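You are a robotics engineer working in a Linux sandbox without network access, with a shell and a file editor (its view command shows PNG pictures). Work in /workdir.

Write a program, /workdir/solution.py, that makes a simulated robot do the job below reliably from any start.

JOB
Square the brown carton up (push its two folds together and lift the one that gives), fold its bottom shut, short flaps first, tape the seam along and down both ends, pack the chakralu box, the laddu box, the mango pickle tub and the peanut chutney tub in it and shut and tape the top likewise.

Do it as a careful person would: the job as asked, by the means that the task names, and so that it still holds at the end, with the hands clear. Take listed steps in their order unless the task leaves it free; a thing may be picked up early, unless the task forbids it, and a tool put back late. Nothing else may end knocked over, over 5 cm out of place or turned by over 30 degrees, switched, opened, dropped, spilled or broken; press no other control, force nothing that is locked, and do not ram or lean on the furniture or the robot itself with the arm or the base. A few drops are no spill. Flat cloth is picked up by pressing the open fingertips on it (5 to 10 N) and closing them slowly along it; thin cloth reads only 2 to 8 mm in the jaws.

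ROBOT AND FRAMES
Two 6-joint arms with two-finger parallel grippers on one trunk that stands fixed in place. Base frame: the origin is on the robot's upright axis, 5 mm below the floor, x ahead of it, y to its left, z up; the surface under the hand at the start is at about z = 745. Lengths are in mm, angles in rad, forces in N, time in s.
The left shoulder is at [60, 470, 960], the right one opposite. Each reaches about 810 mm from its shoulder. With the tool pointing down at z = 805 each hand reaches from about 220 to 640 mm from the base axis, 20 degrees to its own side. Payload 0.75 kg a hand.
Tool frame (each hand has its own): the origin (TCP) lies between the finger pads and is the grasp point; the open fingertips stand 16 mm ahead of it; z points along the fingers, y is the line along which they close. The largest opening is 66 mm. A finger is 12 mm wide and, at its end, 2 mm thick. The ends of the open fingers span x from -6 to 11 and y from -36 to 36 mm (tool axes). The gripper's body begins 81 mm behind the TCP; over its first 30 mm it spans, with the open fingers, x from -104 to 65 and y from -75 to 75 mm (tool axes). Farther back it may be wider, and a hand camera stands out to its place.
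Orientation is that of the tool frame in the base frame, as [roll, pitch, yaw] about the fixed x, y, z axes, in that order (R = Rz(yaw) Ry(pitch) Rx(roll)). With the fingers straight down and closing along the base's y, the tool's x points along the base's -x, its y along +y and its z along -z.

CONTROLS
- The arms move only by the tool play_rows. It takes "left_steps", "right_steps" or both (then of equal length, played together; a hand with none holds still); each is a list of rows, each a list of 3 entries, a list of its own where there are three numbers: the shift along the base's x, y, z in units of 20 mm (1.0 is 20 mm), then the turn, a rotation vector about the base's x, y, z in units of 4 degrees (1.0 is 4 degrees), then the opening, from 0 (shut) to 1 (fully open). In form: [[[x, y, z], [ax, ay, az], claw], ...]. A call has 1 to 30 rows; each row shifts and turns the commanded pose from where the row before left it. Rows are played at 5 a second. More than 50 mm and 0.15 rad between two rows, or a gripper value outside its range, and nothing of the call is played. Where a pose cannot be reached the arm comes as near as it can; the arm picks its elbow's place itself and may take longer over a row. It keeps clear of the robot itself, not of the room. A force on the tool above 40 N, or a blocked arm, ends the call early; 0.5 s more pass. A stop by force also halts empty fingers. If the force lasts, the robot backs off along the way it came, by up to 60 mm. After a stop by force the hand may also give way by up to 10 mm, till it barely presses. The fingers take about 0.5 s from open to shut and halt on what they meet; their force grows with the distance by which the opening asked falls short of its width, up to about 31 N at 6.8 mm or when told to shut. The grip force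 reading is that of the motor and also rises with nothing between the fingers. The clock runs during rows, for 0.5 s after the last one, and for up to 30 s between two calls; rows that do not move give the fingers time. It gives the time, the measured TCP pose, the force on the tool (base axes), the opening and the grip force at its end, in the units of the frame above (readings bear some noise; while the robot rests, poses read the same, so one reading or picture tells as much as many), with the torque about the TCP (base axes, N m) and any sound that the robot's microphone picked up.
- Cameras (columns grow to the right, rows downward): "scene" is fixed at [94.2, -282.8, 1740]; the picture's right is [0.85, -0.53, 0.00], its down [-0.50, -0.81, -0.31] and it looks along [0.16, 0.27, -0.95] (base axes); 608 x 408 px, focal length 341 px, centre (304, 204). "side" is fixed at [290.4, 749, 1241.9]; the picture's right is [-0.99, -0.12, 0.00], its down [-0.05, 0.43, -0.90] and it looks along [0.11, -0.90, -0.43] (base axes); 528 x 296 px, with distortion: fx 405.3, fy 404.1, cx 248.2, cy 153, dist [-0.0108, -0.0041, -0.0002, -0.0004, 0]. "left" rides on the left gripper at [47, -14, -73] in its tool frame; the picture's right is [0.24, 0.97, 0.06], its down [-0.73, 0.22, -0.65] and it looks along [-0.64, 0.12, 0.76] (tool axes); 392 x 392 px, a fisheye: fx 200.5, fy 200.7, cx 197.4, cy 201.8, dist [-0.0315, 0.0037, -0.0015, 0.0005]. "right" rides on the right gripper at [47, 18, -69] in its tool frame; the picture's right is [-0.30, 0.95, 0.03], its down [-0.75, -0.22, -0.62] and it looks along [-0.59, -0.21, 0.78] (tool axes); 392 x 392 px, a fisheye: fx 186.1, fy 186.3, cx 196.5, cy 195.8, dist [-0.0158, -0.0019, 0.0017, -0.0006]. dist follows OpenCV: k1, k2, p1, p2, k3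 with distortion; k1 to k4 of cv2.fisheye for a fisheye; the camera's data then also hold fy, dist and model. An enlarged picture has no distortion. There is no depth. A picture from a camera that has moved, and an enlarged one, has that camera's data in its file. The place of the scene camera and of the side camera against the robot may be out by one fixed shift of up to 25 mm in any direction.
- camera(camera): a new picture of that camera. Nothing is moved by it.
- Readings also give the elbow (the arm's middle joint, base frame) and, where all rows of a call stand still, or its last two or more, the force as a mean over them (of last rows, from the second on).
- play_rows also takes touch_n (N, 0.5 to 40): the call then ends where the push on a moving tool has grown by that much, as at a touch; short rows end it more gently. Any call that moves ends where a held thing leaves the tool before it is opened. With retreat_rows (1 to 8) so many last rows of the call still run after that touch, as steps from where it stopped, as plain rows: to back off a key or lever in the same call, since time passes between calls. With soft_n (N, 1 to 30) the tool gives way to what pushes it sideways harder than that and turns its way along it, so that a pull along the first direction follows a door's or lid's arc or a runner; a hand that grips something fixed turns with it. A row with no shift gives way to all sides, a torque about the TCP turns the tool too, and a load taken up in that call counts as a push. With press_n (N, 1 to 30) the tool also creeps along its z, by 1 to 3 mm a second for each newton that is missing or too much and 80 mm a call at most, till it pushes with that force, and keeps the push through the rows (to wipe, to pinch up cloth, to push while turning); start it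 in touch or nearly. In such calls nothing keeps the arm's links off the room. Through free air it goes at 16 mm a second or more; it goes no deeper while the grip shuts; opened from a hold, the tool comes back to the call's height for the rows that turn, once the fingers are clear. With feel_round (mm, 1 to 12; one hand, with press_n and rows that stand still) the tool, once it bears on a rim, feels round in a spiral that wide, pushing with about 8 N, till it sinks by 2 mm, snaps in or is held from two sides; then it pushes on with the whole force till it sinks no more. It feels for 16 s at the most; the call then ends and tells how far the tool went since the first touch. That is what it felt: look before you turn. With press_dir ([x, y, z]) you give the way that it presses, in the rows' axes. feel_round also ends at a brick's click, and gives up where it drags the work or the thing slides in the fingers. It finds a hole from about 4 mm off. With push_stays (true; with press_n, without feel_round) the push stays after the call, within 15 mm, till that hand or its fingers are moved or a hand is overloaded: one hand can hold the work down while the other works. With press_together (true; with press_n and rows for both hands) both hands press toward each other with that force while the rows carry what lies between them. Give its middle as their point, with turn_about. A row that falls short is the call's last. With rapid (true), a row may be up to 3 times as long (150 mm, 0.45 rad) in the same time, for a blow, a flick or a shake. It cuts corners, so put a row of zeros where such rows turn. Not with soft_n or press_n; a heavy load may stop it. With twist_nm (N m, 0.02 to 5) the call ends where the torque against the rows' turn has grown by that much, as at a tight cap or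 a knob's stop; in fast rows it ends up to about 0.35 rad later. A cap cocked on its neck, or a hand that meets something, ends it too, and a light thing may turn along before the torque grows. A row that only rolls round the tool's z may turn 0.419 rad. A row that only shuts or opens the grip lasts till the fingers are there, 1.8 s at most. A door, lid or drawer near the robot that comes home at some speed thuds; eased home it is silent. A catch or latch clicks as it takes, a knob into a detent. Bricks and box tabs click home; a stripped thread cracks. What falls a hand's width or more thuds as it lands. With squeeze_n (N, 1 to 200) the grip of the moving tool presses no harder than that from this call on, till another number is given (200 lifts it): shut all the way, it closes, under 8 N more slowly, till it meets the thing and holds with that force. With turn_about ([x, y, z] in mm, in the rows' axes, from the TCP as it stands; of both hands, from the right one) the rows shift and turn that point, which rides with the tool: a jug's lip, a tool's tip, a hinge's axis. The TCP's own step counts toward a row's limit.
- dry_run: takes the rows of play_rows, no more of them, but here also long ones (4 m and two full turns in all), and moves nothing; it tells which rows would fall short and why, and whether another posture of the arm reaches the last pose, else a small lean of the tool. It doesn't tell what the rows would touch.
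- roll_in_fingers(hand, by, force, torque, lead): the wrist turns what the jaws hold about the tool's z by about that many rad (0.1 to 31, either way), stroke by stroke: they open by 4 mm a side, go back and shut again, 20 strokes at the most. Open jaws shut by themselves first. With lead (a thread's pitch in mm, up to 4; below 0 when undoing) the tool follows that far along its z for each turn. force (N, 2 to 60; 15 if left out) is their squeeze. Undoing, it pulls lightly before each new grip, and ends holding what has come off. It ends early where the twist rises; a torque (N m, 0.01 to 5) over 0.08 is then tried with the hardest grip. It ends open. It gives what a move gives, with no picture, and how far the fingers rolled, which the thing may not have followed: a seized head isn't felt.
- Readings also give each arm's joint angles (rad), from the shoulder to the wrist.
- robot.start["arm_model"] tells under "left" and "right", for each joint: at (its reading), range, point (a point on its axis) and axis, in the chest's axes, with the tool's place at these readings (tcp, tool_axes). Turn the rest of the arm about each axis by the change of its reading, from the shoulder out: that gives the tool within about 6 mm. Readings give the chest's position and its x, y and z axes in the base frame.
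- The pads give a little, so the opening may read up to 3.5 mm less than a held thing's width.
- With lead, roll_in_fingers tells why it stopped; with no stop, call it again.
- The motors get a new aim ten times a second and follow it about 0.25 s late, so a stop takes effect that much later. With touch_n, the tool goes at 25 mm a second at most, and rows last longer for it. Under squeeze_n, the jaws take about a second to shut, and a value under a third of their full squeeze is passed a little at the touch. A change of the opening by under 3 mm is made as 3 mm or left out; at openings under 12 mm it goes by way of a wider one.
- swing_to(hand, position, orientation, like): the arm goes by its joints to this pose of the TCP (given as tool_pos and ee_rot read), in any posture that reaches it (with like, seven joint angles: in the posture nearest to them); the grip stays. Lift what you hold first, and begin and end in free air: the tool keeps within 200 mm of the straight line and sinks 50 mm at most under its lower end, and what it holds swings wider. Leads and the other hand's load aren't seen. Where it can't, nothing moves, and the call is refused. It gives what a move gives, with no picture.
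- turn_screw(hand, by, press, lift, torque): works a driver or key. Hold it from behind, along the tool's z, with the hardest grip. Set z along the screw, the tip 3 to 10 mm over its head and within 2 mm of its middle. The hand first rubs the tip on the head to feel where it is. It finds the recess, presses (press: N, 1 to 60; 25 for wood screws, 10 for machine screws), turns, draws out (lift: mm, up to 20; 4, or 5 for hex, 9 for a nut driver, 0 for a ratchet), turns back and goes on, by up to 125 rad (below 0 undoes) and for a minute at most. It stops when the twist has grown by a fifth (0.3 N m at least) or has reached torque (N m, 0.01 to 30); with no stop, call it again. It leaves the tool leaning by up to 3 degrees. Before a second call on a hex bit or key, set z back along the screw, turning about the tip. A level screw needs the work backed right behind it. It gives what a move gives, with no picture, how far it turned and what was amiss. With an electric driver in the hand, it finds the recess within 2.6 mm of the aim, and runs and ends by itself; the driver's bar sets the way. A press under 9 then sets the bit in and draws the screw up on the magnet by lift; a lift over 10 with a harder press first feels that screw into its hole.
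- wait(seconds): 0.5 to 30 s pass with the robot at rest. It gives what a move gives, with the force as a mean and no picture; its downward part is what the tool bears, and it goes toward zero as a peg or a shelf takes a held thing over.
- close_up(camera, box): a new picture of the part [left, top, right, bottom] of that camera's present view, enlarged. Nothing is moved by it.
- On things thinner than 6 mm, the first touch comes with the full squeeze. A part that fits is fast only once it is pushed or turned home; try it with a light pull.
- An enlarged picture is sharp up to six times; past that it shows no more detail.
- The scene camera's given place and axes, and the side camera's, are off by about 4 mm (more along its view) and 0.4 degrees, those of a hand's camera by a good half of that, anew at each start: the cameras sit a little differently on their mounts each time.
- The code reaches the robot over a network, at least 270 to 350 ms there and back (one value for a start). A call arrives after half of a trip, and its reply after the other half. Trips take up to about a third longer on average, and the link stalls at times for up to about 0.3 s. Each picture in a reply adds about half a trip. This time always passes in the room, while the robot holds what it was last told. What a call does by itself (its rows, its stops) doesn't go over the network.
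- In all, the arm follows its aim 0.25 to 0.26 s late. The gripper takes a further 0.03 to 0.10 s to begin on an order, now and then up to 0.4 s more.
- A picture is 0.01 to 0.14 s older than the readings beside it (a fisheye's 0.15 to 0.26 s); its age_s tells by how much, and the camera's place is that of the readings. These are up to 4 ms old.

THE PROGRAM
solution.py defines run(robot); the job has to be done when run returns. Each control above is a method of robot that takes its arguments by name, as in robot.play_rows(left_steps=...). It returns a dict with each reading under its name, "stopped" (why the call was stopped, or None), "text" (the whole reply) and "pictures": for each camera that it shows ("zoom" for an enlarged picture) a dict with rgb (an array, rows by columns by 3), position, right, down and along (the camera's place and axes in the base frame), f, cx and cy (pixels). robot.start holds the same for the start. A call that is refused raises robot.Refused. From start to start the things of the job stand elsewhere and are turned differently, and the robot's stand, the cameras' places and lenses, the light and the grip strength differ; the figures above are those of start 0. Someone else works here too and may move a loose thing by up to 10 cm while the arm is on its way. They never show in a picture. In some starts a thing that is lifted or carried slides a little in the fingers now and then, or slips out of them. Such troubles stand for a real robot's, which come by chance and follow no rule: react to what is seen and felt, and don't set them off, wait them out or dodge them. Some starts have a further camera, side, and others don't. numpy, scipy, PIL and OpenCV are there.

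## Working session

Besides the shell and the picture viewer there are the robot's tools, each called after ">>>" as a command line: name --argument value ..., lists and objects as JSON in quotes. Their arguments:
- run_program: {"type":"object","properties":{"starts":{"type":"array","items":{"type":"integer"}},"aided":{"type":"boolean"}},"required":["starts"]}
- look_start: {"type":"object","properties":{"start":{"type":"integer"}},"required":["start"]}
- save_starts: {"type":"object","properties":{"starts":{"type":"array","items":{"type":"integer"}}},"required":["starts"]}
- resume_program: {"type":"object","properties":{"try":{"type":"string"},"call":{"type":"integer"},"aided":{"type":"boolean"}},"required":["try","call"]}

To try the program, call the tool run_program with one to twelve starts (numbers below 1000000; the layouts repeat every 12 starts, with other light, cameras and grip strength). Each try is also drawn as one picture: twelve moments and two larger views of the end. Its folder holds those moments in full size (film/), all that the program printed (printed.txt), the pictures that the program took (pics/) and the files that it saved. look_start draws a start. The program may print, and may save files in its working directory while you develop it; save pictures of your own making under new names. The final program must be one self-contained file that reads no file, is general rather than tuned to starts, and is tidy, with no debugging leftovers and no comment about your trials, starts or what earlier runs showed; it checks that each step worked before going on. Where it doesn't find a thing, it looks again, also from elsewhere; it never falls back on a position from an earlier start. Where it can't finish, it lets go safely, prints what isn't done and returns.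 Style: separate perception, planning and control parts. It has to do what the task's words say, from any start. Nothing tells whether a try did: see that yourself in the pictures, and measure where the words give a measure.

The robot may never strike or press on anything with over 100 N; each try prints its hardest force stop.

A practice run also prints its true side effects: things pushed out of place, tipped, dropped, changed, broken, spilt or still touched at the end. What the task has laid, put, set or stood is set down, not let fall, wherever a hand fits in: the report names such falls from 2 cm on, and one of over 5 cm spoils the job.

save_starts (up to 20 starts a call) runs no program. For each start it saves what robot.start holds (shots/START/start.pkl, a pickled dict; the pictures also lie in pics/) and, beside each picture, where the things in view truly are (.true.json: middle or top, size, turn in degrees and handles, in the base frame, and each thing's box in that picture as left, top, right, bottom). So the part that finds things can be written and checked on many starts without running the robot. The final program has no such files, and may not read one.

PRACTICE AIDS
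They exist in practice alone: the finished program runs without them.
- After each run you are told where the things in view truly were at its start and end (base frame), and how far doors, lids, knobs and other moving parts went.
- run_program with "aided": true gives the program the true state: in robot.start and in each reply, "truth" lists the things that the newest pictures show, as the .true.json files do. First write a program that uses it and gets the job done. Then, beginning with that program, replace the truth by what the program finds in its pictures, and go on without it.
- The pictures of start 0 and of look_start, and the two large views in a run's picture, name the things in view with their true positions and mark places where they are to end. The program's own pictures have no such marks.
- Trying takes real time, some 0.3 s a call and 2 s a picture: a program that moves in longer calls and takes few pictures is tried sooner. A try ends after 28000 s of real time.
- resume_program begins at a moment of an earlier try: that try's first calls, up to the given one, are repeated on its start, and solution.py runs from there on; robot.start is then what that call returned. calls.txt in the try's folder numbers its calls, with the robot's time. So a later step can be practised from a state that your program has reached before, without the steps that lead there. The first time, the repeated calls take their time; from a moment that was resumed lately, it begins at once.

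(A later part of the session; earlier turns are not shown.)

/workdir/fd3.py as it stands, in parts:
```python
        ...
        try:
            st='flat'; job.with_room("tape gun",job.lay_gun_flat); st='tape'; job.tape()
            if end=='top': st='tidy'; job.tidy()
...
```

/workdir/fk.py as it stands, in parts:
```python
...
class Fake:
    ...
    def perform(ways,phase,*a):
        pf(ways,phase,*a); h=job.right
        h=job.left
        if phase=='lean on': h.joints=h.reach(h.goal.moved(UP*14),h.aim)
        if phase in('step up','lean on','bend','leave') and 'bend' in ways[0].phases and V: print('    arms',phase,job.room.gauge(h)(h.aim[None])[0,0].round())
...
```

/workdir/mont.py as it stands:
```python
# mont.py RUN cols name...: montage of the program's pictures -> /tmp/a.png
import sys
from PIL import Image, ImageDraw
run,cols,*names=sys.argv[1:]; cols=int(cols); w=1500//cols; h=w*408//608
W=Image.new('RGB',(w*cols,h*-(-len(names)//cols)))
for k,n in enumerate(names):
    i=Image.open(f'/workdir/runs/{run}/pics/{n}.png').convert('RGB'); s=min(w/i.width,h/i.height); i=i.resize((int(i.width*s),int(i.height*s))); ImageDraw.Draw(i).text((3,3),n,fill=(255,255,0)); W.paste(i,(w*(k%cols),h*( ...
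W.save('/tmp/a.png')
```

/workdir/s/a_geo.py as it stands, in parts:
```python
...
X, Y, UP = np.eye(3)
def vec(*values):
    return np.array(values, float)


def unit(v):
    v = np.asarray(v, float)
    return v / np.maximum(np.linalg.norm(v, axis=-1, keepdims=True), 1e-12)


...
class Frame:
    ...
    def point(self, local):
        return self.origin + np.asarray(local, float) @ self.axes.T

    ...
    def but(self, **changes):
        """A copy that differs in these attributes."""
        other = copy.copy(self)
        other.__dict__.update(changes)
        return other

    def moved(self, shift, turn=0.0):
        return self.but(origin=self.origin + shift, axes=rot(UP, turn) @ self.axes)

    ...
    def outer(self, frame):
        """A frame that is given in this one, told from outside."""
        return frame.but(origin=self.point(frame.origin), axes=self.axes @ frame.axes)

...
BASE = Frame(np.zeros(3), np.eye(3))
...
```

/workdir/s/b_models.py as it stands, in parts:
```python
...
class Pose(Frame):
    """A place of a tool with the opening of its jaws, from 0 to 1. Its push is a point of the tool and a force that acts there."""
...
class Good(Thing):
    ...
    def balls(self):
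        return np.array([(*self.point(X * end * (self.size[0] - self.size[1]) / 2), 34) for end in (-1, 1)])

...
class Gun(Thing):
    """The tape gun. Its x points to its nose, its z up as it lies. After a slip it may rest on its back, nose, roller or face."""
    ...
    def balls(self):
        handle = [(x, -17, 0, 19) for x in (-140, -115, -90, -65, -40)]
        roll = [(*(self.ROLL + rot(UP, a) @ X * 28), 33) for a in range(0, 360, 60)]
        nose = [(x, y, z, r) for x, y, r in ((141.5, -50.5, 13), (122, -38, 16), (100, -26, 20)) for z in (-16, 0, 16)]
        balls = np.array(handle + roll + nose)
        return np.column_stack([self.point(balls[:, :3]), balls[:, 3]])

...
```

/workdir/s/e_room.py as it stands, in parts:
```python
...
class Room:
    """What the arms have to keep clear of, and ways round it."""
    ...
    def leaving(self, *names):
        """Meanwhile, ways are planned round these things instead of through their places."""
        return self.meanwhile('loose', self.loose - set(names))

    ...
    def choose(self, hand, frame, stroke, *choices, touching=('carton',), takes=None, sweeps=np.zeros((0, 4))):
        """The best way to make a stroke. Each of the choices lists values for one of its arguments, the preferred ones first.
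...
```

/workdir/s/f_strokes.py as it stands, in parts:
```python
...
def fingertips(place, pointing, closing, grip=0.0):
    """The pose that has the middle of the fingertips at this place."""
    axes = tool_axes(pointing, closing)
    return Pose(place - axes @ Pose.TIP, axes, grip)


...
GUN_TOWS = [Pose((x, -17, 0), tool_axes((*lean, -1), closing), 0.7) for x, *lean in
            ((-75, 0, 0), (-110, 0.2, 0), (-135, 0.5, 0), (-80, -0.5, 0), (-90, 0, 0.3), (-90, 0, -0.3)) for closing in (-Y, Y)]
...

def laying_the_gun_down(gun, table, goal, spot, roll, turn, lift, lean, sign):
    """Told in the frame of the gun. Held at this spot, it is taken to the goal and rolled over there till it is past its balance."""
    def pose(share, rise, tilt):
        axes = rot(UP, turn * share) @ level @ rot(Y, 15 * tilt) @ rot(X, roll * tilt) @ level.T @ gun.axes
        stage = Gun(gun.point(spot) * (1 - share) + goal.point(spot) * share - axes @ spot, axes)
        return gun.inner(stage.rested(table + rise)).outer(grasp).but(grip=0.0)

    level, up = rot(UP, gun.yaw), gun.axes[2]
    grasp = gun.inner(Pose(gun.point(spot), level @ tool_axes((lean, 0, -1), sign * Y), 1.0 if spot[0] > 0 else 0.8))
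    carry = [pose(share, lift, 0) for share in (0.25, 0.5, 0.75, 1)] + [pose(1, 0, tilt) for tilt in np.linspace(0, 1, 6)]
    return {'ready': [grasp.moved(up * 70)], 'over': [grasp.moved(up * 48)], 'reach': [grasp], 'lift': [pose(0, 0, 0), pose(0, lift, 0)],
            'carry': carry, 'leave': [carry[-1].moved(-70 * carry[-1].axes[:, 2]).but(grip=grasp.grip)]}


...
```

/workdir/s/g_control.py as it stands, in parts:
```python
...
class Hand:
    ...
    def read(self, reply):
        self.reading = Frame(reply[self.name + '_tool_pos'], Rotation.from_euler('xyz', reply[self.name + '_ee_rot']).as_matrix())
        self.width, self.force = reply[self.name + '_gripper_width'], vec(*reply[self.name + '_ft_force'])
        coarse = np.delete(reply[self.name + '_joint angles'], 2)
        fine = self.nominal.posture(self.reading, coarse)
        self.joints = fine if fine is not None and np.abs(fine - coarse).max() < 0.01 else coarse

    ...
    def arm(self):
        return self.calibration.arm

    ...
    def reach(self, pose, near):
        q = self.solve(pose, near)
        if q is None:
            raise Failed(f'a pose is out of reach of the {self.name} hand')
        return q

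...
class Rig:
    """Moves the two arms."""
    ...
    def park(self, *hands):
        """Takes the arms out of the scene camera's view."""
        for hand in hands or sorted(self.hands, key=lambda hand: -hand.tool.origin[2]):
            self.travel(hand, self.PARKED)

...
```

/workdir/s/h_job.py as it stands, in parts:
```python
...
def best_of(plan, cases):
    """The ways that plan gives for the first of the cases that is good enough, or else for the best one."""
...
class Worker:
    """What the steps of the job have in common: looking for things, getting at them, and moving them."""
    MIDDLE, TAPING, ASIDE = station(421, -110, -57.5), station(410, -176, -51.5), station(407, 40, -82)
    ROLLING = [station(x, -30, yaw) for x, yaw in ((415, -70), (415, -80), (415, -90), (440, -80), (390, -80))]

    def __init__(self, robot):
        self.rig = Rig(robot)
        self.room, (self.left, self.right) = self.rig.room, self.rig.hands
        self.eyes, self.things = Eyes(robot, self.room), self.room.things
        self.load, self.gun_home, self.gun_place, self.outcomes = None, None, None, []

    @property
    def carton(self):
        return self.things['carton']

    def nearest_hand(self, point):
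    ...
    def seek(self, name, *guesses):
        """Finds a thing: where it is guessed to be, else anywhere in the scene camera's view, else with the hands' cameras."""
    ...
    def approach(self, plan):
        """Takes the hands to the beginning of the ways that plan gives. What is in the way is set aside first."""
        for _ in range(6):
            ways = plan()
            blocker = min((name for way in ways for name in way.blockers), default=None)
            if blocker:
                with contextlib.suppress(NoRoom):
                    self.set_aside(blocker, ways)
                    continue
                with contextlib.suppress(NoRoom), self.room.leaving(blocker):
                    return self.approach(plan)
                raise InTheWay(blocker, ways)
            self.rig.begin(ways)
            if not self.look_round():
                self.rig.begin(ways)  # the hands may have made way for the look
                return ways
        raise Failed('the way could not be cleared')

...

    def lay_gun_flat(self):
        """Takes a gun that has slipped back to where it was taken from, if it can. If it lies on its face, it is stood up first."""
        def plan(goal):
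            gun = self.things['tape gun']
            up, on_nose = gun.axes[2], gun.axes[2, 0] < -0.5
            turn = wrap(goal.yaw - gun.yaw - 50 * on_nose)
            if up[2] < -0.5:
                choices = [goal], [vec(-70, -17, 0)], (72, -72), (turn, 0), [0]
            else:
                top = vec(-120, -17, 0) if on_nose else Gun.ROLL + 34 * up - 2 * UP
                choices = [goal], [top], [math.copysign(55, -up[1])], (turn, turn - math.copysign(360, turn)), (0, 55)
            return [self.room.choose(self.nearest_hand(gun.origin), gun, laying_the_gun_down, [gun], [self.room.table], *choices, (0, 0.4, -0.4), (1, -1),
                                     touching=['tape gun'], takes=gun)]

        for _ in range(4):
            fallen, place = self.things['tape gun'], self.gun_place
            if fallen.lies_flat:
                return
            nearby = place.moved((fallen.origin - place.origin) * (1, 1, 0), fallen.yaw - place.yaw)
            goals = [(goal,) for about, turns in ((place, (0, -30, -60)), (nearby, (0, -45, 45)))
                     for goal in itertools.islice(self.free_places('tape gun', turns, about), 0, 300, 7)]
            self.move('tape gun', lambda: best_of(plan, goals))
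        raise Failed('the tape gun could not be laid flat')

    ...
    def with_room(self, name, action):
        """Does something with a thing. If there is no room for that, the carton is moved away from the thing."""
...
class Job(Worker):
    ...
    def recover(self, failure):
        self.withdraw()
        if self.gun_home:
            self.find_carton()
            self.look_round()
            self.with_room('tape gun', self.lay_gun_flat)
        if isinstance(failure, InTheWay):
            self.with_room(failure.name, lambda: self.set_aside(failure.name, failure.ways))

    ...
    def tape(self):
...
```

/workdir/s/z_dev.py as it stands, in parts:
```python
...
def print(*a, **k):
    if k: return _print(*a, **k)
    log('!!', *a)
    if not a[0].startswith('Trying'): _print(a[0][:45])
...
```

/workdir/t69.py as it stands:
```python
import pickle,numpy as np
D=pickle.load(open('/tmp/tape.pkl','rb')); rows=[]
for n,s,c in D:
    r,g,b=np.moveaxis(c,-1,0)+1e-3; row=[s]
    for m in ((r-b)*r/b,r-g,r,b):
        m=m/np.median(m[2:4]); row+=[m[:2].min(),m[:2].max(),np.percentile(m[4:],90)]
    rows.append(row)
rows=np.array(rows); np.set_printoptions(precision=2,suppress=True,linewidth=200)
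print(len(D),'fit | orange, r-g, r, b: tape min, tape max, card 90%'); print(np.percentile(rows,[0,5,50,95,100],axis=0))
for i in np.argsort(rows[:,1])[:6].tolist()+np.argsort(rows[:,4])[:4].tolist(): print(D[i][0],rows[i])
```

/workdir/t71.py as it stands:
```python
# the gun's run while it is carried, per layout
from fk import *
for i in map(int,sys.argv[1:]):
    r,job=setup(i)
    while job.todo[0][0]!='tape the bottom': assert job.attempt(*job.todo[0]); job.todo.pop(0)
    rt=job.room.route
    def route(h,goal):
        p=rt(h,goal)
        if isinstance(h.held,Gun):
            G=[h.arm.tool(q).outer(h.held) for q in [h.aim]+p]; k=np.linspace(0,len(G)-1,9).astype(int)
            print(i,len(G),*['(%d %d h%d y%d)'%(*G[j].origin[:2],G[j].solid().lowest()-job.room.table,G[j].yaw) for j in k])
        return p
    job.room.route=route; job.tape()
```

View /tmp/a.png

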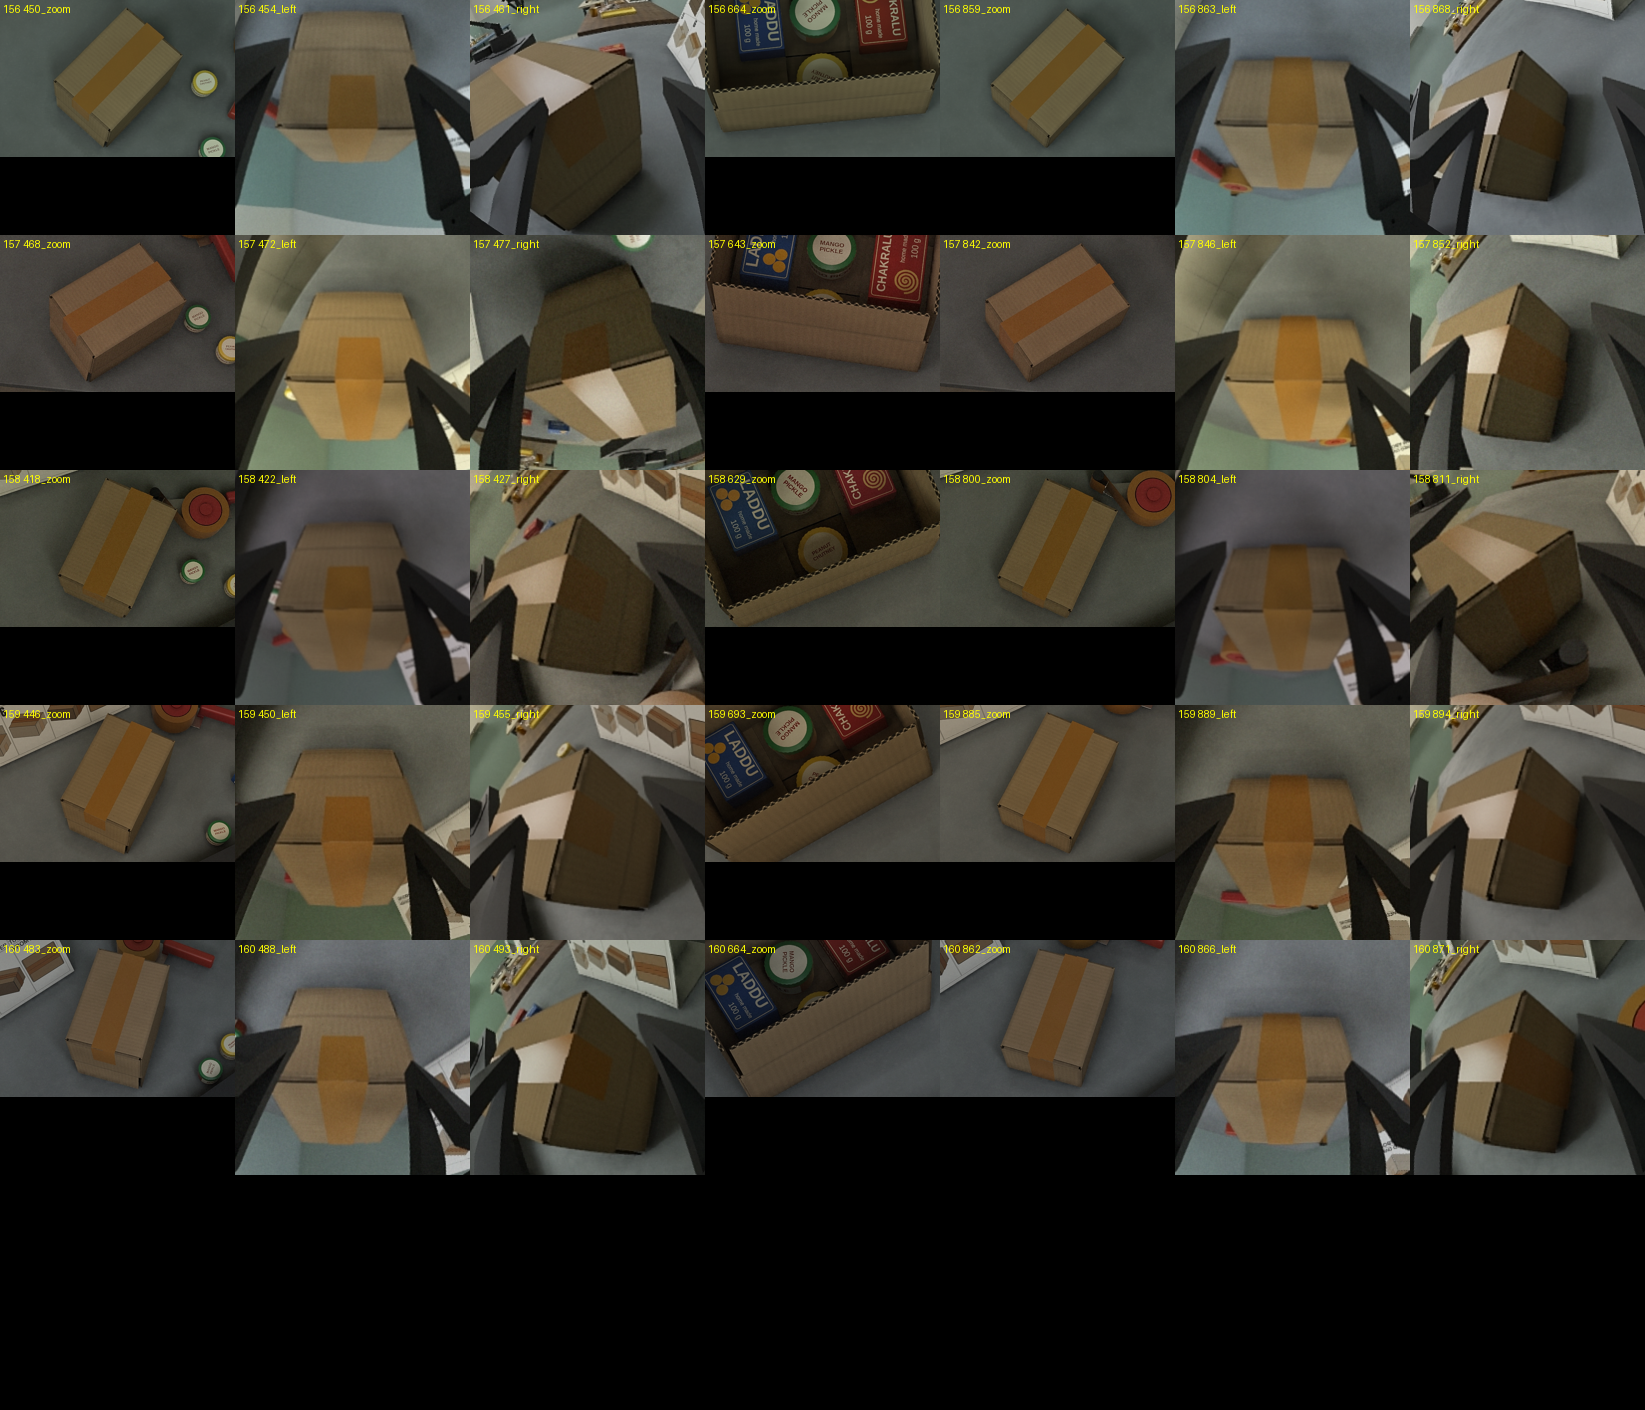

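```bash
cd /workdir && python3 t69.py; cat > t72.py <<'E'
import pickle,numpy as np
D=pickle.load(open('/tmp/tape.pkl','rb')); ok=fp=0; fr=[]
for n,s,c in D:
    r,g,b=np.moveaxis(c,-1,0)+1e-3
    signs=((r-b)*r/b,1.5),(r-g,1.3),(b,1.5)
    t=np.any([m[:2]>k*np.median(m[2:4]) for m,k in signs],0); f=np.any([m[4:]>k*np.median(m[2:4]) for m,k in signs],0)
    ok+=t.all(); fp+=f.all(); fr.append(f.mean())
    if not t.all(): print(n,s,t.mean())
print(len(D),ok,fp,np.percentile(fr,[50,90,100]))
E
python3 t72.py
```

```text
92 fit | orange, r-g, r, b: tape min, tape max, card 90%
[[0.66 1.1  3.16 1.01 1.44 1.76 1.01 0.92 1.03 1.02 0.31 0.43 1.02]
 [0.74 2.62 3.5  1.02 1.64 1.8  1.02 0.98 1.03 1.02 0.39 0.45 1.02]
 [0.84 3.47 3.94 1.03 1.76 1.89 1.03 1.   1.05 1.03 0.48 0.52 1.03]
 [0.89 4.08 4.67 1.06 1.84 2.03 1.06 1.02 1.12 1.05 0.52 0.66 1.05]
 [0.92 4.22 5.97 1.18 1.94 2.18 1.18 1.03 1.26 1.13 0.57 1.32 1.11]]
114_start161 495_zoom [0.92 1.1  4.19 1.04 1.46 1.86 1.04 1.01 1.26 1.03 0.43 1.32 1.03]
114_start161 695_zoom [0.92 1.13 4.3  1.03 1.44 1.86 1.03 1.02 1.26 1.03 0.42 1.32 1.03]
108_start128 816_zoom [0.85 2.15 3.79 1.03 1.63 1.76 1.03 1.01 1.12 1.03 0.46 0.79 1.03]
108_start128 452_zoom [0.85 2.23 3.95 1.03 1.65 1.79 1.02 1.   1.13 1.03 0.44 0.78 1.04]
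114_start166 954_zoom [0.89 2.55 3.5  1.03 1.73 1.81 1.03 1.01 1.07 1.02 0.5  0.67 1.03]
114_start166 526_zoom [0.86 2.68 3.65 1.03 1.73 1.81 1.04 1.   1.07 1.03 0.48 0.65 1.04]
114_start161 695_zoom [0.92 1.13 4.3  1.03 1.44 1.86 1.03 1.02 1.26 1.03 0.42 1.32 1.03]
114_start161 495_zoom [0.92 1.1  4.19 1.04 1.46 1.86 1.04 1.01 1.26 1.03 0.43 1.32 1.03]
112_start154 822_zoom [0.82 2.87 3.99 1.13 1.48 1.96 1.14 0.92 1.09 1.08 0.47 0.52 1.06]
112_start146 805_zoom [0.84 2.87 4.04 1.11 1.59 2.02 1.11 0.94 1.13 1.1  0.5  0.57 1.1 ]
92 92 0 [0. 0. 0.]
```

```bash
cd /workdir && (timeout 500 python3 t71.py 11 3 > /tmp/a.txt 2>&1 & timeout 500 python3 t71.py 0 7 > /tmp/b.txt 2>&1; wait); cat /tmp/a.txt /tmp/b.txt | cut -c1-260; ls runs/114_start167/pics | tail -30 | tr '\n' ' '; python3 mont.py 114_start167 2 389_zoom 490_zoom
```

```text
11 51 (468 -422 h55 y11) (485 -425 h62 y23) (505 -432 h73 y37) (525 -443 h80 y52) (554 -459 h75 y71) (565 -441 h84 y86) (575 -425 h94 y101) (583 -410 h105 y116) (589 -399 h106 y128)
11 65 (320 -60 h238 y-51) (369 -120 h230 y-62) (429 -185 h208 y103) (494 -247 h200 y90) (565 -310 h204 y76) (594 -357 h176 y61) (547 -378 h143 y42) (499 -403 h103 y23) (468 -422 h55 y11)
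3 63 (564 -480 h49 y13) (575 -442 h51 y0) (583 -390 h59 y-20) (586 -334 h73 y-39) (588 -337 h53 y-45) (589 -354 h43 y-47) (589 -370 h52 y131) (589 -386 h81 y129) (589 -399 h106 y128)
3 63 (320 -60 h238 y-51) (387 -125 h242 y-49) (461 -197 h228 y-47) (520 -254 h193 y-46) (579 -311 h157 y-44) (586 -334 h73 y-39) (583 -390 h59 y-20) (575 -442 h51 y0) (564 -480 h49 y13)
0 63 (387 -462 h49 y-69) (428 -432 h41 y-63) (481 -388 h37 y-57) (532 -343 h44 y-50) (554 -346 h30 y-49) (563 -360 h30 y130) (572 -374 h47 y129) (582 -388 h80 y128) (589 -399 h106 y128)
0 64 (320 -60 h238 y-51) (387 -125 h242 y-49) (453 -190 h228 y-47) (512 -247 h191 y-46) (572 -304 h153 y-44) (570 -331 h65 y-46) (505 -380 h54 y-54) (438 -428 h49 y-62) (387 -462 h49 y-69)
7 63 (426 -490 h49 y5) (470 -449 h51 y-7) (524 -394 h58 y-23) (574 -334 h71 y-40) (588 -337 h51 y-45) (589 -354 h41 y-47) (589 -370 h51 y131) (589 -386 h81 y129) (589 -399 h106 y128)
7 64 (320 -60 h238 y-51) (387 -125 h242 y-49) (453 -190 h231 y-47) (512 -247 h196 y-46) (572 -304 h159 y-44) (574 -334 h71 y-40) (524 -394 h58 y-23) (470 -449 h51 y-7) (426 -490 h49 y5)
791_zoom.json 791_zoom.png 801_zoom.json 801_zoom.png 802_zoom.json 802_zoom.png 808_zoom.json 808_zoom.png 809_zoom.json 809_zoom.png 814_zoom.json 814_zoom.png 815_zoom.json 815_zoom.png 820_zoom.json 820_zoom.png 821_zoom.json 821_zoom.png 827_zoom.json 827_zoom.png 828_zoom.json 828_zoom.png 833_zoom.json 833_zoom.png 834_zoom.json 834_zoom.png 839_zoom.json 839_zoom.png 840_zoom.json 840_zoom.png 
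```

View /tmp/a.png

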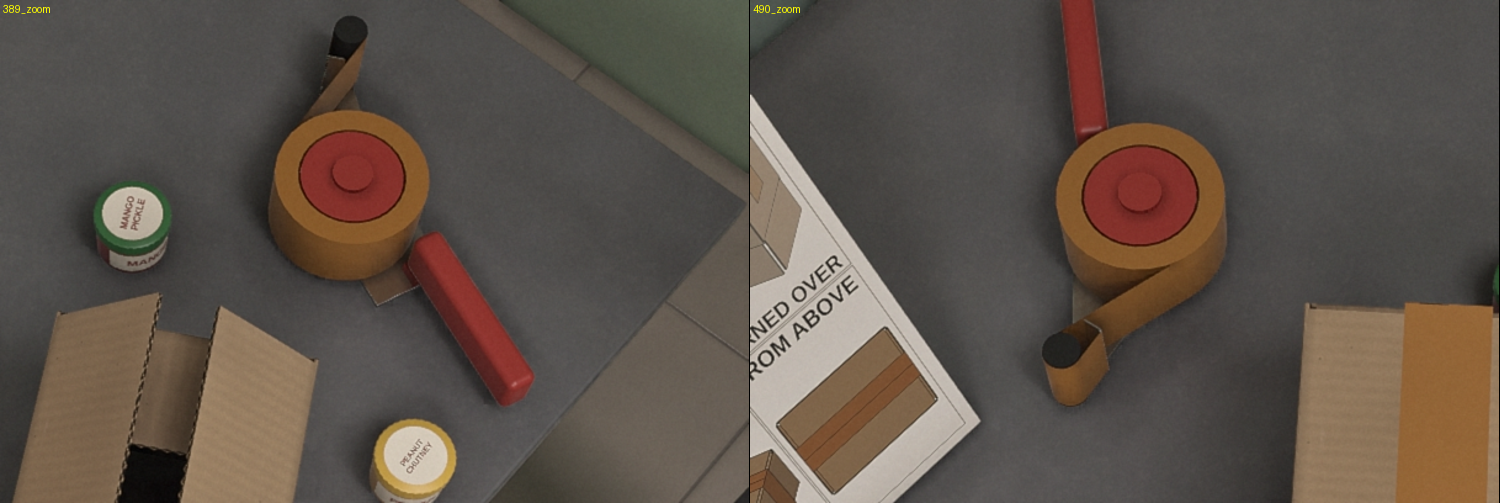

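```bash
cd /workdir && sed -n 1,60p s/b_models.py; sed -n 1,75p s/d_eyes.py; cat s/z_dev.py | head -80
```

```text
# ======================================================================== models

LENGTH, WIDTH, CARD, FLAP, SLOT = 220.0, 150.0, 3.6, 76.0, 3.0
LONG_HINGE, SHORT_HINGE = 50.5, 46.5
END, SIDE = LENGTH / 2 + CARD, WIDTH / 2 + CARD
NEAR, RIGHT, FAR, LEFT = range(4)
OPENING, TABLE = 66.0, 745.0


class Pose(Frame):
    """A place of a tool with the opening of its jaws, from 0 to 1. Its push is a point of the tool and a force that acts there."""
    TIP = vec(2.5, 0, 16)

    def __init__(self, origin, axes, grip):
        super().__init__(origin, axes)
        self.grip, self.push = grip, None


class Thing(Frame):
    """Something on the table. Its shape is the part that has its colour; its grain is the size of that part's details.
    A search has to try turns of it in steps, over its period, and also paler shades, as a sheen or blurred print washes a colour out."""
    colour, shade, doubt, grain, step, period, spread = None, 1.0, 0.0, 5.0, 5, 360, (6, 6, 4)
    RESTS, SHADES = [np.eye(3)], (1.0, 0.5)

    def shape(self):
        raise NotImplementedError

    def solid(self):
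        return self.shape()

    def is_told_by(self, marks):
        """Whether these marks of its outline are enough to tell how it lies."""
        return True

    def rested(self, table):
        return self.moved(UP * (table - self.solid().lowest()))

    def restings(self, table):
        """The ways in which it may come to rest where it is, the likeliest first.
        As a part of it can look the same in several of them, the others are doubted: they have to fit clearly better."""
        rests = sorted(self.RESTS, key=lambda rest: -rest[2] @ self.axes[2])
        return [self.but(axes=rot(UP, self.yaw) @ rest, doubt=0.12 * (rest is not rests[0])).rested(table) for rest in rests]

    @property
    def lies_flat(self):
        return self.axes[2, 2] > 0.9

    def rim(self):
        """Points along its edges."""
        solid = self.solid()
        return solid.at(solid.marks(20))

    def shadings(self):
        return [self.but(shade=shade) for shade in self.SHADES]

    def turnings(self, span):
        count = round(min(span, self.period / 2) / self.step)
        return [self.moved(0, k * self.step) for k in range(-count, count + 1)]

    def varied(self, values):
class Eyes:
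    """Takes pictures, and keeps the room's things where these show them."""
    TILES = [vec(x, y, TABLE) for y in (-400, 0, 400) for x in (640, 330)]

    def __init__(self, robot, room):
        self.robot, self.room, self.offsets = robot, room, np.zeros(6)
        views = {camera: View(picture) for camera, picture in robot.start['pictures'].items() if camera != 'side'}
        table = np.array([(x, y, TABLE) for x in range(320, 640, 15) for y in range(-500, 450, 15)])
        self.scene, self.greys = views['scene'], {camera: view.grey(table) for camera, view in views.items()}

    def arms(self, laden=True):
        return np.vstack([hand.arm.balls(hand.joints, hand.width, hand.held.balls() + (0, 0, 0, 14) if laden and hand.held else ())[0]
                          for hand in self.room.hands])

    def overhead(self, points, margin):
        """An enlarged view of the scene camera that takes in the points and so many mm round them."""
        scene = nudged(self.scene, self.offsets)
        pixels, margins = scene.project(points), margin * scene.focal / scene.local(points)[:, 2:]
        low = np.clip((pixels - margins).min(0), 0, scene.size - 40)
        box = np.r_[low, np.clip((pixels + margins).max(0), low + 40, scene.size)].round().astype(int).tolist()
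        view = View(self.robot.close_up(camera='scene', box=box)['pictures']['zoom'], self.greys['scene'])
        return nudged(view, self.offsets).but(balls=self.arms())

    def around(self, things, margin=20):
        return self.overhead(np.vstack([thing.rim() for thing in things]), margin)

    def from_hand(self, hand):
        view, camera = View(self.robot.camera(camera=hand.name)['pictures'][hand.name], self.greys[hand.name]), hand.calibration.camera(hand.joints)
        return view.but(origin=camera.origin, axes=camera.axes, balls=self.arms())

    def screened(self, view, name):
        return view.but(screens=list(self.room.solids(name, 'table').values()))

    def locate(self, name, tries, reach, span, sure=0.55):
        """Seeks a thing so far from, and so much turned against, the guess of each (view, guess).
        Tells whether it was found, with so large a share of its outline."""
        best, surest = None, 0.0
        for view, guess in ((view, shaded) for view, guess in tries for shaded in guess.shadings()):
            view = self.screened(view, name)
            guess = search(view, guess.turnings(span), reach)
            values, ((found, sought),) = fit(lambda values: (guess.varied(values), [view]), guess.spread)
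            thing, share = guess.varied(values), found / (sought + 10)
            if share > max(sure, surest + thing.doubt) and thing.is_told_by(view.edges(thing, thing.shape().marks(thing.grain), 2).marks):
                best, surest = thing, share - thing.doubt
        if best:
            self.room.things[name] = best
        return best is not None

    def find(self, name, *guesses):
        """Looks for a thing where it is guessed to be, then farther round."""
        for reach, span, sure in ((40, 12, 0.55), (150, 180, 0.78)):
            view = self.around(guesses, reach + 15)
            if self.locate(name, [(view, guess) for guess in guesses], reach, span, sure):
                return True
        return False

    def find_leaflet(self, table):
        """Looks for the leaflet behind the work. It matters only as something to keep clear of."""
        guess = Leaflet((690, 0, table), rot(UP, -90))
        self.locate('leaflet', [(self.overhead(vec(720, 0, 850)[None], 420), guess)], 280, 180, sure=0.35)

    def scan(self, name, guesses, tiles, sure=0.55):
        """Looks for a thing in each (middle, view) of the tiles."""
        tries = [(view, guess.moved((middle - guess.origin) * (1, 1, 0))) for middle, view in tiles for guess in guesses]
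        return self.locate(name, tries, 260, 180, sure)

    def tiles(self):
        return [(middle, self.overhead(middle[None], 300)) for middle in self.TILES]

    def moved_things(self):
        """The names of the things that no longer seem to be where they were."""
        things = {name: thing for name, thing in self.room.things.items() if not isinstance(thing, Leaflet)}
        view, names = self.around(things.values()), []
        for name, thing in things.items():
            sights = (self.screened(view, name).edges(shaded, thing.shape().marks(thing.grain), 2) for shaded in thing.shadings())
import pickle as _pk, io as _io, time as _time, traceback as _tb, base64 as _b64, types as _ty
np.set_printoptions(precision=1, suppress=True, linewidth=200)
_LOG = open('log.txt', 'w'); STATE = None; STOP = None; D = {}
def log(*a):
    print('#%d' % D['spy'].n, *a, file=_LOG); _LOG.flush()
PANELS = [f'{s} bottom flap' for s in ('front', 'right', 'back', 'left')] + ['brown carton', 'right wall', 'back wall', 'left wall'] + [f'{s} top flap' for s in ('front', 'right', 'back', 'left')]
class Spy:
    def __init__(self, robot):
        self._r = robot; self.start = robot.start; self.Refused = robot.Refused; self.n = 0; self.T = {}; self.last = robot.start
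        self.f = open('calls.pkl', 'wb'); self.dump('start', {}, robot.start)
    def dump(self, name, kw, r):
        d = {k: v for k, v in r.items() if k != 'pictures'}
        d['pictures'] = {c: {a: b for a, b in p.items() if a != 'rgb'} for c, p in r.get('pictures', {}).items()}
        _pk.dump((self.n, name, kw, d), self.f); self.f.flush()
        if r.get('truth'): self.T = {t['name'].replace('brown carton ', ''): t for t in r['truth']}
        if 't' in r: self.last = r
    def __getattr__(self, name):
        fn = getattr(self._r, name)
        def call(**kw):
            self.n += 1
            try: r = fn(**kw)
            except self.Refused as e: log('REFUSED', name, e); raise
            self.dump(name, kw, r)
            extra = [l for l in r['text'].split('\n') if not l.startswith(('left_', 'right_', 'chest', 't:', 'taken', 'stops so far')) and 'joints allow' not in l and 'of its own' not in l]
            if extra: log(name, ' | '.join(extra))
            return r
        return call
def true_thing(name, like):
    T = D['spy'].T
    if name == 'carton':
        S = ('front', 'right', 'back', 'left'); sk = [T[k]['now'] for k in ('left wall', 'right wall') if k in T] + [180 - T[k]['now'] for k in ('back wall',) if k in T]
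        k = [i for i, n in enumerate(PANELS) if n in T]
        if not sk or len(k) < 4: return None
        c = Carton((0, 0, 0), np.eye(3), sk[0]); c.flaps = np.array([[T.get(f'{s} {e} flap', {}).get('now', -1) for s in S] for e in ('bottom', 'top')], float)
        P = c.shape().centres[k]; Q = np.array([T[PANELS[i]]['centre'] for i in k], float)
        F = Rotation.align_vectors(Q - Q.mean(0), P - P.mean(0))[0].as_matrix(); c = c.but(origin=Q.mean(0) - F @ P.mean(0), axes=F)
        t = c if F[:, 2] @ like.axes[:, 2] > -0.3 else c.flipped()
    else:
        t = T.get(name.replace('tape gun', 'red tape gun'))
        if t is None: return None
        t = Frame(t['centre'], rot(UP, t['yaw'])).but(tilt=t.get('tilt', 0))
    return t.moved(*D.get('conv', (0, 0)))
def tell(name, c):
    t = true_thing(name, c); out = [name.split()[0], c.origin, '%.1f' % c.yaw]
    if name == 'carton': out += ['roll', c.roll, 'skew %.0f' % c.skew]
    if t is not None:
        out += ['| err', c.origin - t.origin, '%.1f' % wrap(c.yaw - t.yaw, c.period or 1e-9)]
        out += ['roll', t.roll, 'tip %.0f' % math.degrees(math.asin(t.axes[2, 0])), 'skew %.0f' % t.skew, t.flaps.round().astype(int).tolist()] if name == 'carton' else ['tilt', t.tilt]
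    return out
def hook(cls, name):
    def deco(fn):
        old = getattr(cls, name); new = lambda *a, **k: fn(old, *a, **k); new.__name__ = name; setattr(cls, name, new)
    return deco
_fit = fit
def fit(*a, **k):
    r = _fit(*a, **k); D.setdefault('fits', []).append(r[1].sum(0).tolist()); D['x'] = r[0]; return r
@hook(Eyes, 'locate')
def _(old, e, name, tries, reach, span, *a, **k):
    D['fits'] = []; ok = old(e, name, tries, reach, span, *a, **k); best = max(D['fits'], key=lambda f: f[0] / (f[1] + 10), default=None)
    log('  see', *(tell(name, e.room.things[name]) if ok else [name, 'NOT FOUND']), best, 'r%d' % reach); return ok
for _n in ('flap_angles', 'moved_things', 'taped'):
    @hook(Eyes, _n)
    def _(old, e, *a):
        r = old(e, *a)
        if r != []: log('  ', old.__name__, r)
        return r
def true_gun(guess):
    g = D['spy'].T['red tape gun']; gc = np.array(g['centre']); h = np.array(g['handles'][0])
    def res(x):
        A = from_rotvec(x) @ guess
        cands = [math.degrees(math.atan2(A[1, k], A[0, k])) for k in (0, 1)]
        yaw = min(((c - g['yaw'] + 90) % 180 - 90 for c in cands), key=abs) if abs(A[2, 0]) > 0.7 else (cands[0] - g['yaw'] + 90) % 180 - 90
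        return np.r_[gc + A @ vec(-93.7, -17.7, 0) - h, 0.02 * yaw, np.degrees(np.arccos(A[2, 2])) - g.get('tilt', 0), 3 * x]
    return Gun(gc, from_rotvec(least_squares(res, np.zeros(3)).x) @ guess).moved(*D.get('conv', (0, 0)))
@hook(Eyes, 'held_gun')
def _(old, e, hand):
    D['fits'] = []
    try: r = old(e, hand)
    finally: log('  held gun', D['x'], D['fits'])
    g = hand.tool.outer(r)
```

```bash
cd /workdir && cp -r s old/s_114b && python3 - <<'E'
import re
p='s/f_strokes.py'; s=open(p).read()
s=s.replace('''def laying_the_gun_down(''','''def drawing_the_gun_in(top, shift, outward, lean, sign):
    """The fingertips press on the top of its roll, and take it along over the table."""
    def pose(share, rise, press=0.0, drag=0.0):
        pose = fingertips(top + share * shift + UP * rise, lean * outward - UP, sign * np.cross(UP, outward), 0.7)
        return pose.but(push=(Pose.TIP, (press * UP - drag * unit(shift)) @ pose.axes))

    return {'ready': [pose(0, 35)], 'draw': [pose(0, 3), pose(0, 3, 8), pose(0, 3, 8, 4), pose(1, 3, 8, 4), pose(1, 3), pose(1, 35)]}


def laying_the_gun_down(''')
open(p,'w').write(s)
p='s/h_job.py'; s=open(p).read()
s=s.replace('''    def lay_gun_flat(self):''','''    def draw_gun_in(self):
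        """Draws a gun that has slipped nearer, till its handle is well within reach."""
        def plan(share, aside):
            gun = self.things['tape gun']
            roll = gun.point(Gun.ROLL)
            top, outward = roll + UP * (roll[2] - self.room.table - 2), unit((roll - self.right.arm.shoulder) * (1, 1, 0))
            shift = share * (vec(Room.SAFE_FRONT, aside - Room.SAFE_SPAN, roll[2]) - roll)
            sweeps = np.vstack([gun.moved(shift * t).balls() for t in np.linspace(0.25, 1, 10)])
            way = self.room.choose(self.right, BASE, drawing_the_gun_in, [top], [shift], [outward], (0.5, 1, 1.6), (1, -1), touching=['tape gun'], sweeps=sweeps)
            way.stages = gun, gun.moved(shift)
            return [way]

        for _ in range(4):
            if math.dist(self.things['tape gun'].point((-75, -17, 0))[:2], self.right.arm.shoulder[:2]) < 540:
                return
            way, = self.approach(lambda: best_of(plan, itertools.product((0.7, 0.35), (40, 140))))
            self.rig.perform([way], 'draw', 30)
            self.rig.park()
            self.seek('tape gun', *way.stages[::-1])

    def lay_gun_flat(self):''')
s=s.replace('''            self.with_room('tape gun', self.lay_gun_flat)
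''','''            with contextlib.suppress(NoRoom):
                self.with_room('tape gun', self.draw_gun_in)
            self.with_room('tape gun', self.lay_gun_flat)
''')
open(p,'w').write(s)
s=open('fd3.py').read()
s=s.replace('''st='flat'; job.with_room("tape gun",job.lay_gun_flat);''','''st='draw'
            try: job.with_room("tape gun",job.draw_gun_in)
            except NoRoom as e: M.append('NODRAW '+str(e)[-60:])
            b=job.things['tape gun']
            if b is not g: M.append('drawn(%d %d)'%tuple(b.origin[:2]))
            st='flat'; job.with_room("tape gun",job.lay_gun_flat);''')
open('fd3.py','w').write(s)
E
grep -n "class InTheWay" -B8 -A8 s/a_geo.py; grep -n "def reserve" -A8 s/b_models.py
(timeout 560 python3 fd3.py top 1 20 11 > /tmp/a.txt 2>&1 & timeout 560 python3 fd3.py top 2 20 3 > /tmp/b.txt 2>&1; wait); cat /tmp/a.txt /tmp/b.txt | cut -c1-220
```

```text
18-class Failed(Exception):
19-    """A step could not be done as planned."""
20-
21-
22-class NoRoom(Failed):
23-    """No way to do a step could be planned."""
24-
25-
26:class InTheWay(NoRoom):
27-    """A loose thing blocks some ways, and cannot be set aside as things stand."""
28-
29-    def __init__(self, name, ways):
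30-        super().__init__(f'the {name} is in the way')
31-        self.name, self.ways = name, ways
32-
33-
34-# ====================================================================== geometry
251:    def reserve(self, q, held):
252-        """For each of many postures, the torque (N m) that the shoulder has to spare when it lifts the arm and what it holds."""
253-        elbow, wrist, place, waist, _, tool = self.links(np.atleast_2d(q))
254-        masses = self.masses(elbow, wrist, tool) + ([(held.WEIGHT, place + tool @ held.point(held.MASS))] if held else [])
255-        return self.STRENGTH - sum(weight / 1000 * ((centre - self.shoulder) * waist[..., 0]).sum(1) for weight, centre in masses)
256-
257-    def postures(self, tool):
258-        """The joint angles that put the tool there, with the wrist bent either way."""
259-        w = (tool.origin - tool.axes[:, 2] * self.HAND - self.shoulder) @ self.base
11 rest 0 [ 502 -378] 57 tape(482 -432 -3) 6s 
11 rest 0 [ 688 -505] 107 drawn(521 -453) tape(482 -432 -3) 5s 
11 rest 0 [ 527 -477] -58 tape(526 -476 -43) tape(482 -432 -3) 9s 
11 rest 4 [ 672 -515] -30 drawn(484 -415) tape(498 -451 -18) tape(488 -424 -18) tape(482 -432 -3) 8s 
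11 rest 2 [ 741 -442] 39 tape(741 -532 39) tape(831 -532 39) NODRAW the right hand has no room or reach for drawing the gun in[] drawn(831 -532) 15s flat NR laying the gun down[]
11 rest 0 [ 680 -515] 128 drawn(525 -450) tape(525 -450 112) tape(481 -431 -3) 9s 
11 rest 0 [ 719 -394] 150 drawn(498 -407) tape(468 -407 150) tape(423 -485 150) tape(482 -431 -3) 21s 
11 rest 0 [ 734 -459] -140 drawn(536 -396) tape(510 -411 -125) tape(482 -431 -2) 23s 
11 rest 0 [ 590 -257] -115 drawn(482 -331) tape(542 -435 -100) tape(482 -432 -3) 45s 
11 rest 0 [ 687 -475] -150 drawn(525 -403) tape(510 -429 -120) tape(482 -432 -3) 22s 
11 rest 0 [ 486 -419] -7 7s 
11 rest 0 [ 694 -479] 105 drawn(522 -446) tape(482 -431 -2) 5s 
11 rest 0 [ 711 -511] 21 drawn(493 -448) tape(482 -432 -3) 6s 
11 rest 0 [ 620 -466] -101 drawn(552 -429) tape(482 -432 -2) 6s 
11 rest 2 [ 709 -416] 117 tape(798 -416 117) tape(798 -266 117) NODRAW the right hand has no room or reach for drawing the gun in[] drawn(798 -266) 16s flat NR laying the gun down[]
11 rest 2 [ 586 -524] -91 tape(488 -424 -18) tape(482 -431 -2) 7s 
11 rest 1 [ 693 -286] -96 drawn(483 -348) tape(521 -424 -35) tape(482 -431 -2) 7s 
11 rest 1 [ 622 -502] -55 tape(521 -424 -35) tape(482 -431 -2) 6s 
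11 rest 4 [ 562 -311] 62 tape(498 -451 -18) tape(488 -424 -18) tape(482 -431 -2) 8s 
11 rest 0 [ 653 -531] -170 drawn(520 -427) tape(490 -427 -139) tape(482 -431 -3) 23s 
3 rest 0 [ 557 -512] -97 tape(536 -443 44) 5s 
3 rest 0 [ 748 -384] -171 drawn(489 -384) tape(474 -410 -140) tape(521 -435 87) tape(526 -438 74) tape(529 -439 65) tape(537 -443 44) 18s 
3 rest 0 [ 576 -463] 174 drawn(499 -414) tape(447 -384 173) tape(474 -402 134) tape(493 -415 107) tape(526 -436 59) tape(537 -444 44) 17s 
3 rest 0 [ 646 -525] -85 drawn(566 -468) tape(537 -444 43) 5s 
3 rest 0 [ 732 -538] 89 drawn(527 -466) tape(536 -443 44) 5s 
3 rest 0 [ 705 -516] -76 drawn(602 -464) tape(536 -443 44) 5s 
3 rest 0 [ 598 -534] 14 tape(537 -443 44) 6s 
3 rest 0 [ 743 -444] -92 NODRAW or drawing the gun in[({'leaflet': -19}, np.float64(-0.14))] 60s tape NR shifting[]
3 rest 4 [ 510 -418] -26 tape(553 -537 -25) tape(519 -461 43) 8s 
3 rest 0 [ 755 -439] 46 NODRAW the right hand has no room or reach for drawing the gun in[] tape(724 -438 15) tape(536 -444 44) 32s 
3 rest 0 [ 483 -515] -55 tape(537 -444 43) 5s 
3 rest 0 [ 553 -529] -25 tape(536 -443 43) 6s 
3 rest 4 [ 478 -413] -161 tape(436 -520 -161) tape(519 -461 43) 7s 
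3 rest 2 [ 630 -456] 116 tape(733 -516 115) drawn(526 -444) tape(519 -461 43) 7s 
3 rest 0 [ 732 -538] 88 drawn(526 -466) tape(537 -444 43) 5s 
3 rest 4 [ 565 -464] -113 drawn(486 -398) tape(468 -561 -113) tape(519 -461 43) 10s 
3 rest 0 [ 647 -432] 24 tape(537 -444 43) 6s 
3 rest 0 [ 475 -410] -110 tape(504 -409 -125) tape(537 -444 44) 15s 
3 rest 2 [ 591 -474] 33 tape(519 -461 43) 7s 
3 rest 0 [ 543 -407] -100 tape(543 -436 -99) tape(536 -443 43) 20s 
```

```bash
cd /workdir && python3 - <<'E'
p='s/h_job.py'; s=open(p).read()
a=s.index('    def draw_gun_in(self):'); b=s.index('    def lay_gun_flat(self):')
s=s[:a]+'''    def draw_gun_in(self):
        """Draws a gun that has slipped towards the right arm, till its handle is well within reach."""
        def plan(share, aside):
            gun = self.things['tape gun']
            roll = gun.point(Gun.ROLL)
            top, outward = roll + UP * (roll[2] - self.room.table), unit((roll - shoulder) * (1, 1, 0))
            shift = share * (vec(Room.SAFE_FRONT, aside - Room.SAFE_SPAN, roll[2]) - roll)
            stages = [gun.moved(shift * t) for t in np.linspace(0, 1, 12)]
            way = self.room.choose(self.right, BASE, drawing_the_gun_in, [top], [shift], [outward], (0.5, 1, 1.6), (1, -1),
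                                   touching=['tape gun'], sweeps=np.vstack([stage.balls() for stage in stages[3:]]))
            way.stages = stages
            return [way]

        shoulder = self.right.arm.shoulder
        for _ in range(4):
            if math.dist(self.things['tape gun'].outer(GUN_TOWS[0]).origin, shoulder) < self.EASY_REACH:
                return
            with self.room.leaving('tape gun'):
                way, = self.approach(lambda: best_of(plan, itertools.product((0.7, 0.35), (40, 140))))
            self.rig.perform([way], 'draw', 30)
            self.rig.park()
            self.seek('tape gun', way.stages[-1], way.stages[0])

'''+s[b:]
s=s.replace('''            with contextlib.suppress(NoRoom):
                self.with_room('tape gun', self.draw_gun_in)
''','''            if isinstance(failure, NoRoom):
                with contextlib.suppress(NoRoom):
                    self.with_room('tape gun', self.draw_gun_in)
''')
s=s.replace('''(440, -80), (390, -80))]

    def __init__(self, robot):
        self.rig = Rig(robot)''','''(440, -80), (390, -80))]
    EASY_REACH = 570.0

    def __init__(self, robot):
        self.rig = Rig(robot)''')
open(p,'w').write(s)
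p='s/f_strokes.py'; s=open(p).read()
a=s.index('def drawing_the_gun_in'); b=s.index('def laying_the_gun_down')
s=s[:a]+'''def drawing_the_gun_in(top, shift, outward, lean, sign):
    """The fingertips press on the top of the gun's roll, and take it along over the table."""
    def pose(share, rise, press=0.0, drag=0.0):
        tips = fingertips(top + share * shift + UP * rise, lean * outward - UP, sign * np.cross(UP, outward), 0.7)
        return tips.but(push=(Pose.TIP, (press * UP - drag * unit(shift)) @ tips.axes))

    return {'ready': [pose(0, 35)], 'draw': [pose(0, 0), pose(0, 0, 7), pose(0, 0, 7, 3), pose(1, 0, 7, 3), pose(1, 0), pose(1, 35)]}


'''+s[b:]
open(p,'w').write(s)
E
sed -n 80,156p s/z_dev.py
```

```text
    g = hand.tool.outer(r)
    if 'red tape gun' in D['spy'].T: log('    roller err', (g.point(Gun.ROLLER) - true_gun(g.axes).point(Gun.ROLLER)) @ e.room.things['carton'].axes)
    return r
@hook(Way, 'hemmed')
def _(old, w, g):
    old(w, g); w.why = getattr(w, 'why', {}) | {k.split()[0]: round(float(x)) for k, x in g.items() if x < 8}
@hook(Worker, 'approach')
def _(old, job, plan):
    ways = old(job, plan); log(' at', list(ways[0].phases)[1:4], *['%s %s %.2f' % (w.hand.name[0], w.why or '', w.ease) for w in ways]); return ways
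@hook(Rig, 'perform')
def _(old, rig, ways, phase, *a):
    try: old(rig, ways, phase, *a)
    finally:
        out = []
        for w in ways:
            h = w.hand
            if phase not in w.phases: continue
            out += [h.name[0], (h.tool.origin - w.poses(phase)[-1].origin) @ w.frame.axes, 'F%.0f w%.0f' % (np.linalg.norm(D['spy'].last[h.name + '_ft_force']), h.width)]
            if isinstance(h.held, Gun) and 'cut' in w.phases and 'red tape gun' in D['spy'].T: out += ['roller', w.frame.local(true_gun(h.tool.outer(h.held).axes).point(Gun.ROLLER))]
        c = rig.room.things.get('carton'); t = c and true_thing('carton', c)
        if t is not None and 'reach' not in ways[0].phases: out += ['| c', t.origin.round(), '%.0f' % t.yaw, t.roll, 'tip %.0f' % math.degrees(math.asin(t.axes[2, 0])), 'sk %.0f' % t.skew, t.flaps[0].round().astype(int).tolist()]
        log('    ', phase, *out)
@hook(Job, 'tape_wall')
def _(old, job, *a):
    D['wall'] = job
    try: old(job, *a)
    finally: D['wall'] = None
@hook(Rig, 'trace')
def _(old, rig, poses, *a):
    old(rig, poses, *a); job = D.get('wall')
    if job:
        h = job.right; c = job.carton; p = poses[h][-1]; g = h.tool.outer(h.held); pitch = lambda g: math.degrees(math.atan2(-g.axes[2, 0], g.axes[:, 0] @ c.axes[:, 0]))
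        out = ['z%.0f F%.1f' % (c.local(p.point(p.push[0]))[2], np.linalg.norm(p.push[1])), 'read', c.local(g.point(Gun.ROLLER)).round(), 'p%.0f w%.1f' % (pitch(g), h.width)]
        if 'red tape gun' in D['spy'].T:
            t = true_gun(g.axes); out += ['true', c.local(t.point(Gun.ROLLER)).round(), 'p%.0f' % pitch(t)]; tc = true_thing('carton', c)
            if tc is not None: out += ['c', c.local(tc.point((0, 0, 30)))[:2].round()]
        log('      press', *out, 'rips', rig.heard.count('rip'))
@hook(Rig, 'feel')
def _(old, rig, steps):
    a = {h: h.tool.origin for h in steps}; old(rig, steps)
    log('     feel', *['%s %s F%.0f' % (h.name[0], h.tool.origin - a[h], np.linalg.norm(D['spy'].last[h.name + '_ft_force'])) for h in steps])
class _P(_pk.Pickler):
    def persistent_id(self, o):
        if isinstance(o, Spy): return 'robot'
        if isinstance(o, (type, _ty.FunctionType)) and globals().get(o.__name__) is o: return o.__name__
class _U(_pk.Unpickler):
    def persistent_load(self, k): return D['spy'] if k == 'robot' else globals()[k]
class Enough(Exception): pass
_print = print
def print(*a, **k):
    if k: return _print(*a, **k)
    log('!!', *a)
    if not a[0].startswith('Trying'): _print(a[0][:45])
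@hook(Job, 'attempt')
def _(old, job, title, *a):
    n = D['spy'].n; log('==', title, 't', D['spy'].last.get('t'), 'wall %.0f cpu %.0f' % (_time.time() - D['t0'], _time.process_time()))
    with open('state_%d.pkl' % n, 'wb') as f: _P(f).dump((job, n, D.get('conv')))
    if STOP and any(s in title for s in STOP.split('|')): raise Enough()
    ok = old(job, title, *a)
    if 'calibrate' in title and ok:
        log('  ', D['fits'][-1], D['x'][4:], 'table %.1f' % job.room.table); t = true_thing('carton', job.carton)
        if t is not None: D['conv'] = job.carton.origin - t.origin, job.carton.yaw - t.yaw; log('  conv', *D['conv'])
    return ok
@hook(Job, 'recover')
def _(old, job, failure):
    if STOP and 'fail' in STOP: raise Enough()
    old(job, failure)
def run(robot):
    D['spy'] = spy = Spy(robot); D['t0'] = _time.time()
    if STATE:
        job, spy.n, conv = _U(_io.BytesIO(_b64.b64decode(STATE))).load()
        if conv is not None: D['conv'] = conv
    else: job = Job(spy)
    try: job.do()
    except Enough: pass
    except Exception: log(_tb.format_exc()); raise
    log('== end t', spy.last.get('t'), 'wall %.0f' % (_time.time() - D['t0']))
```

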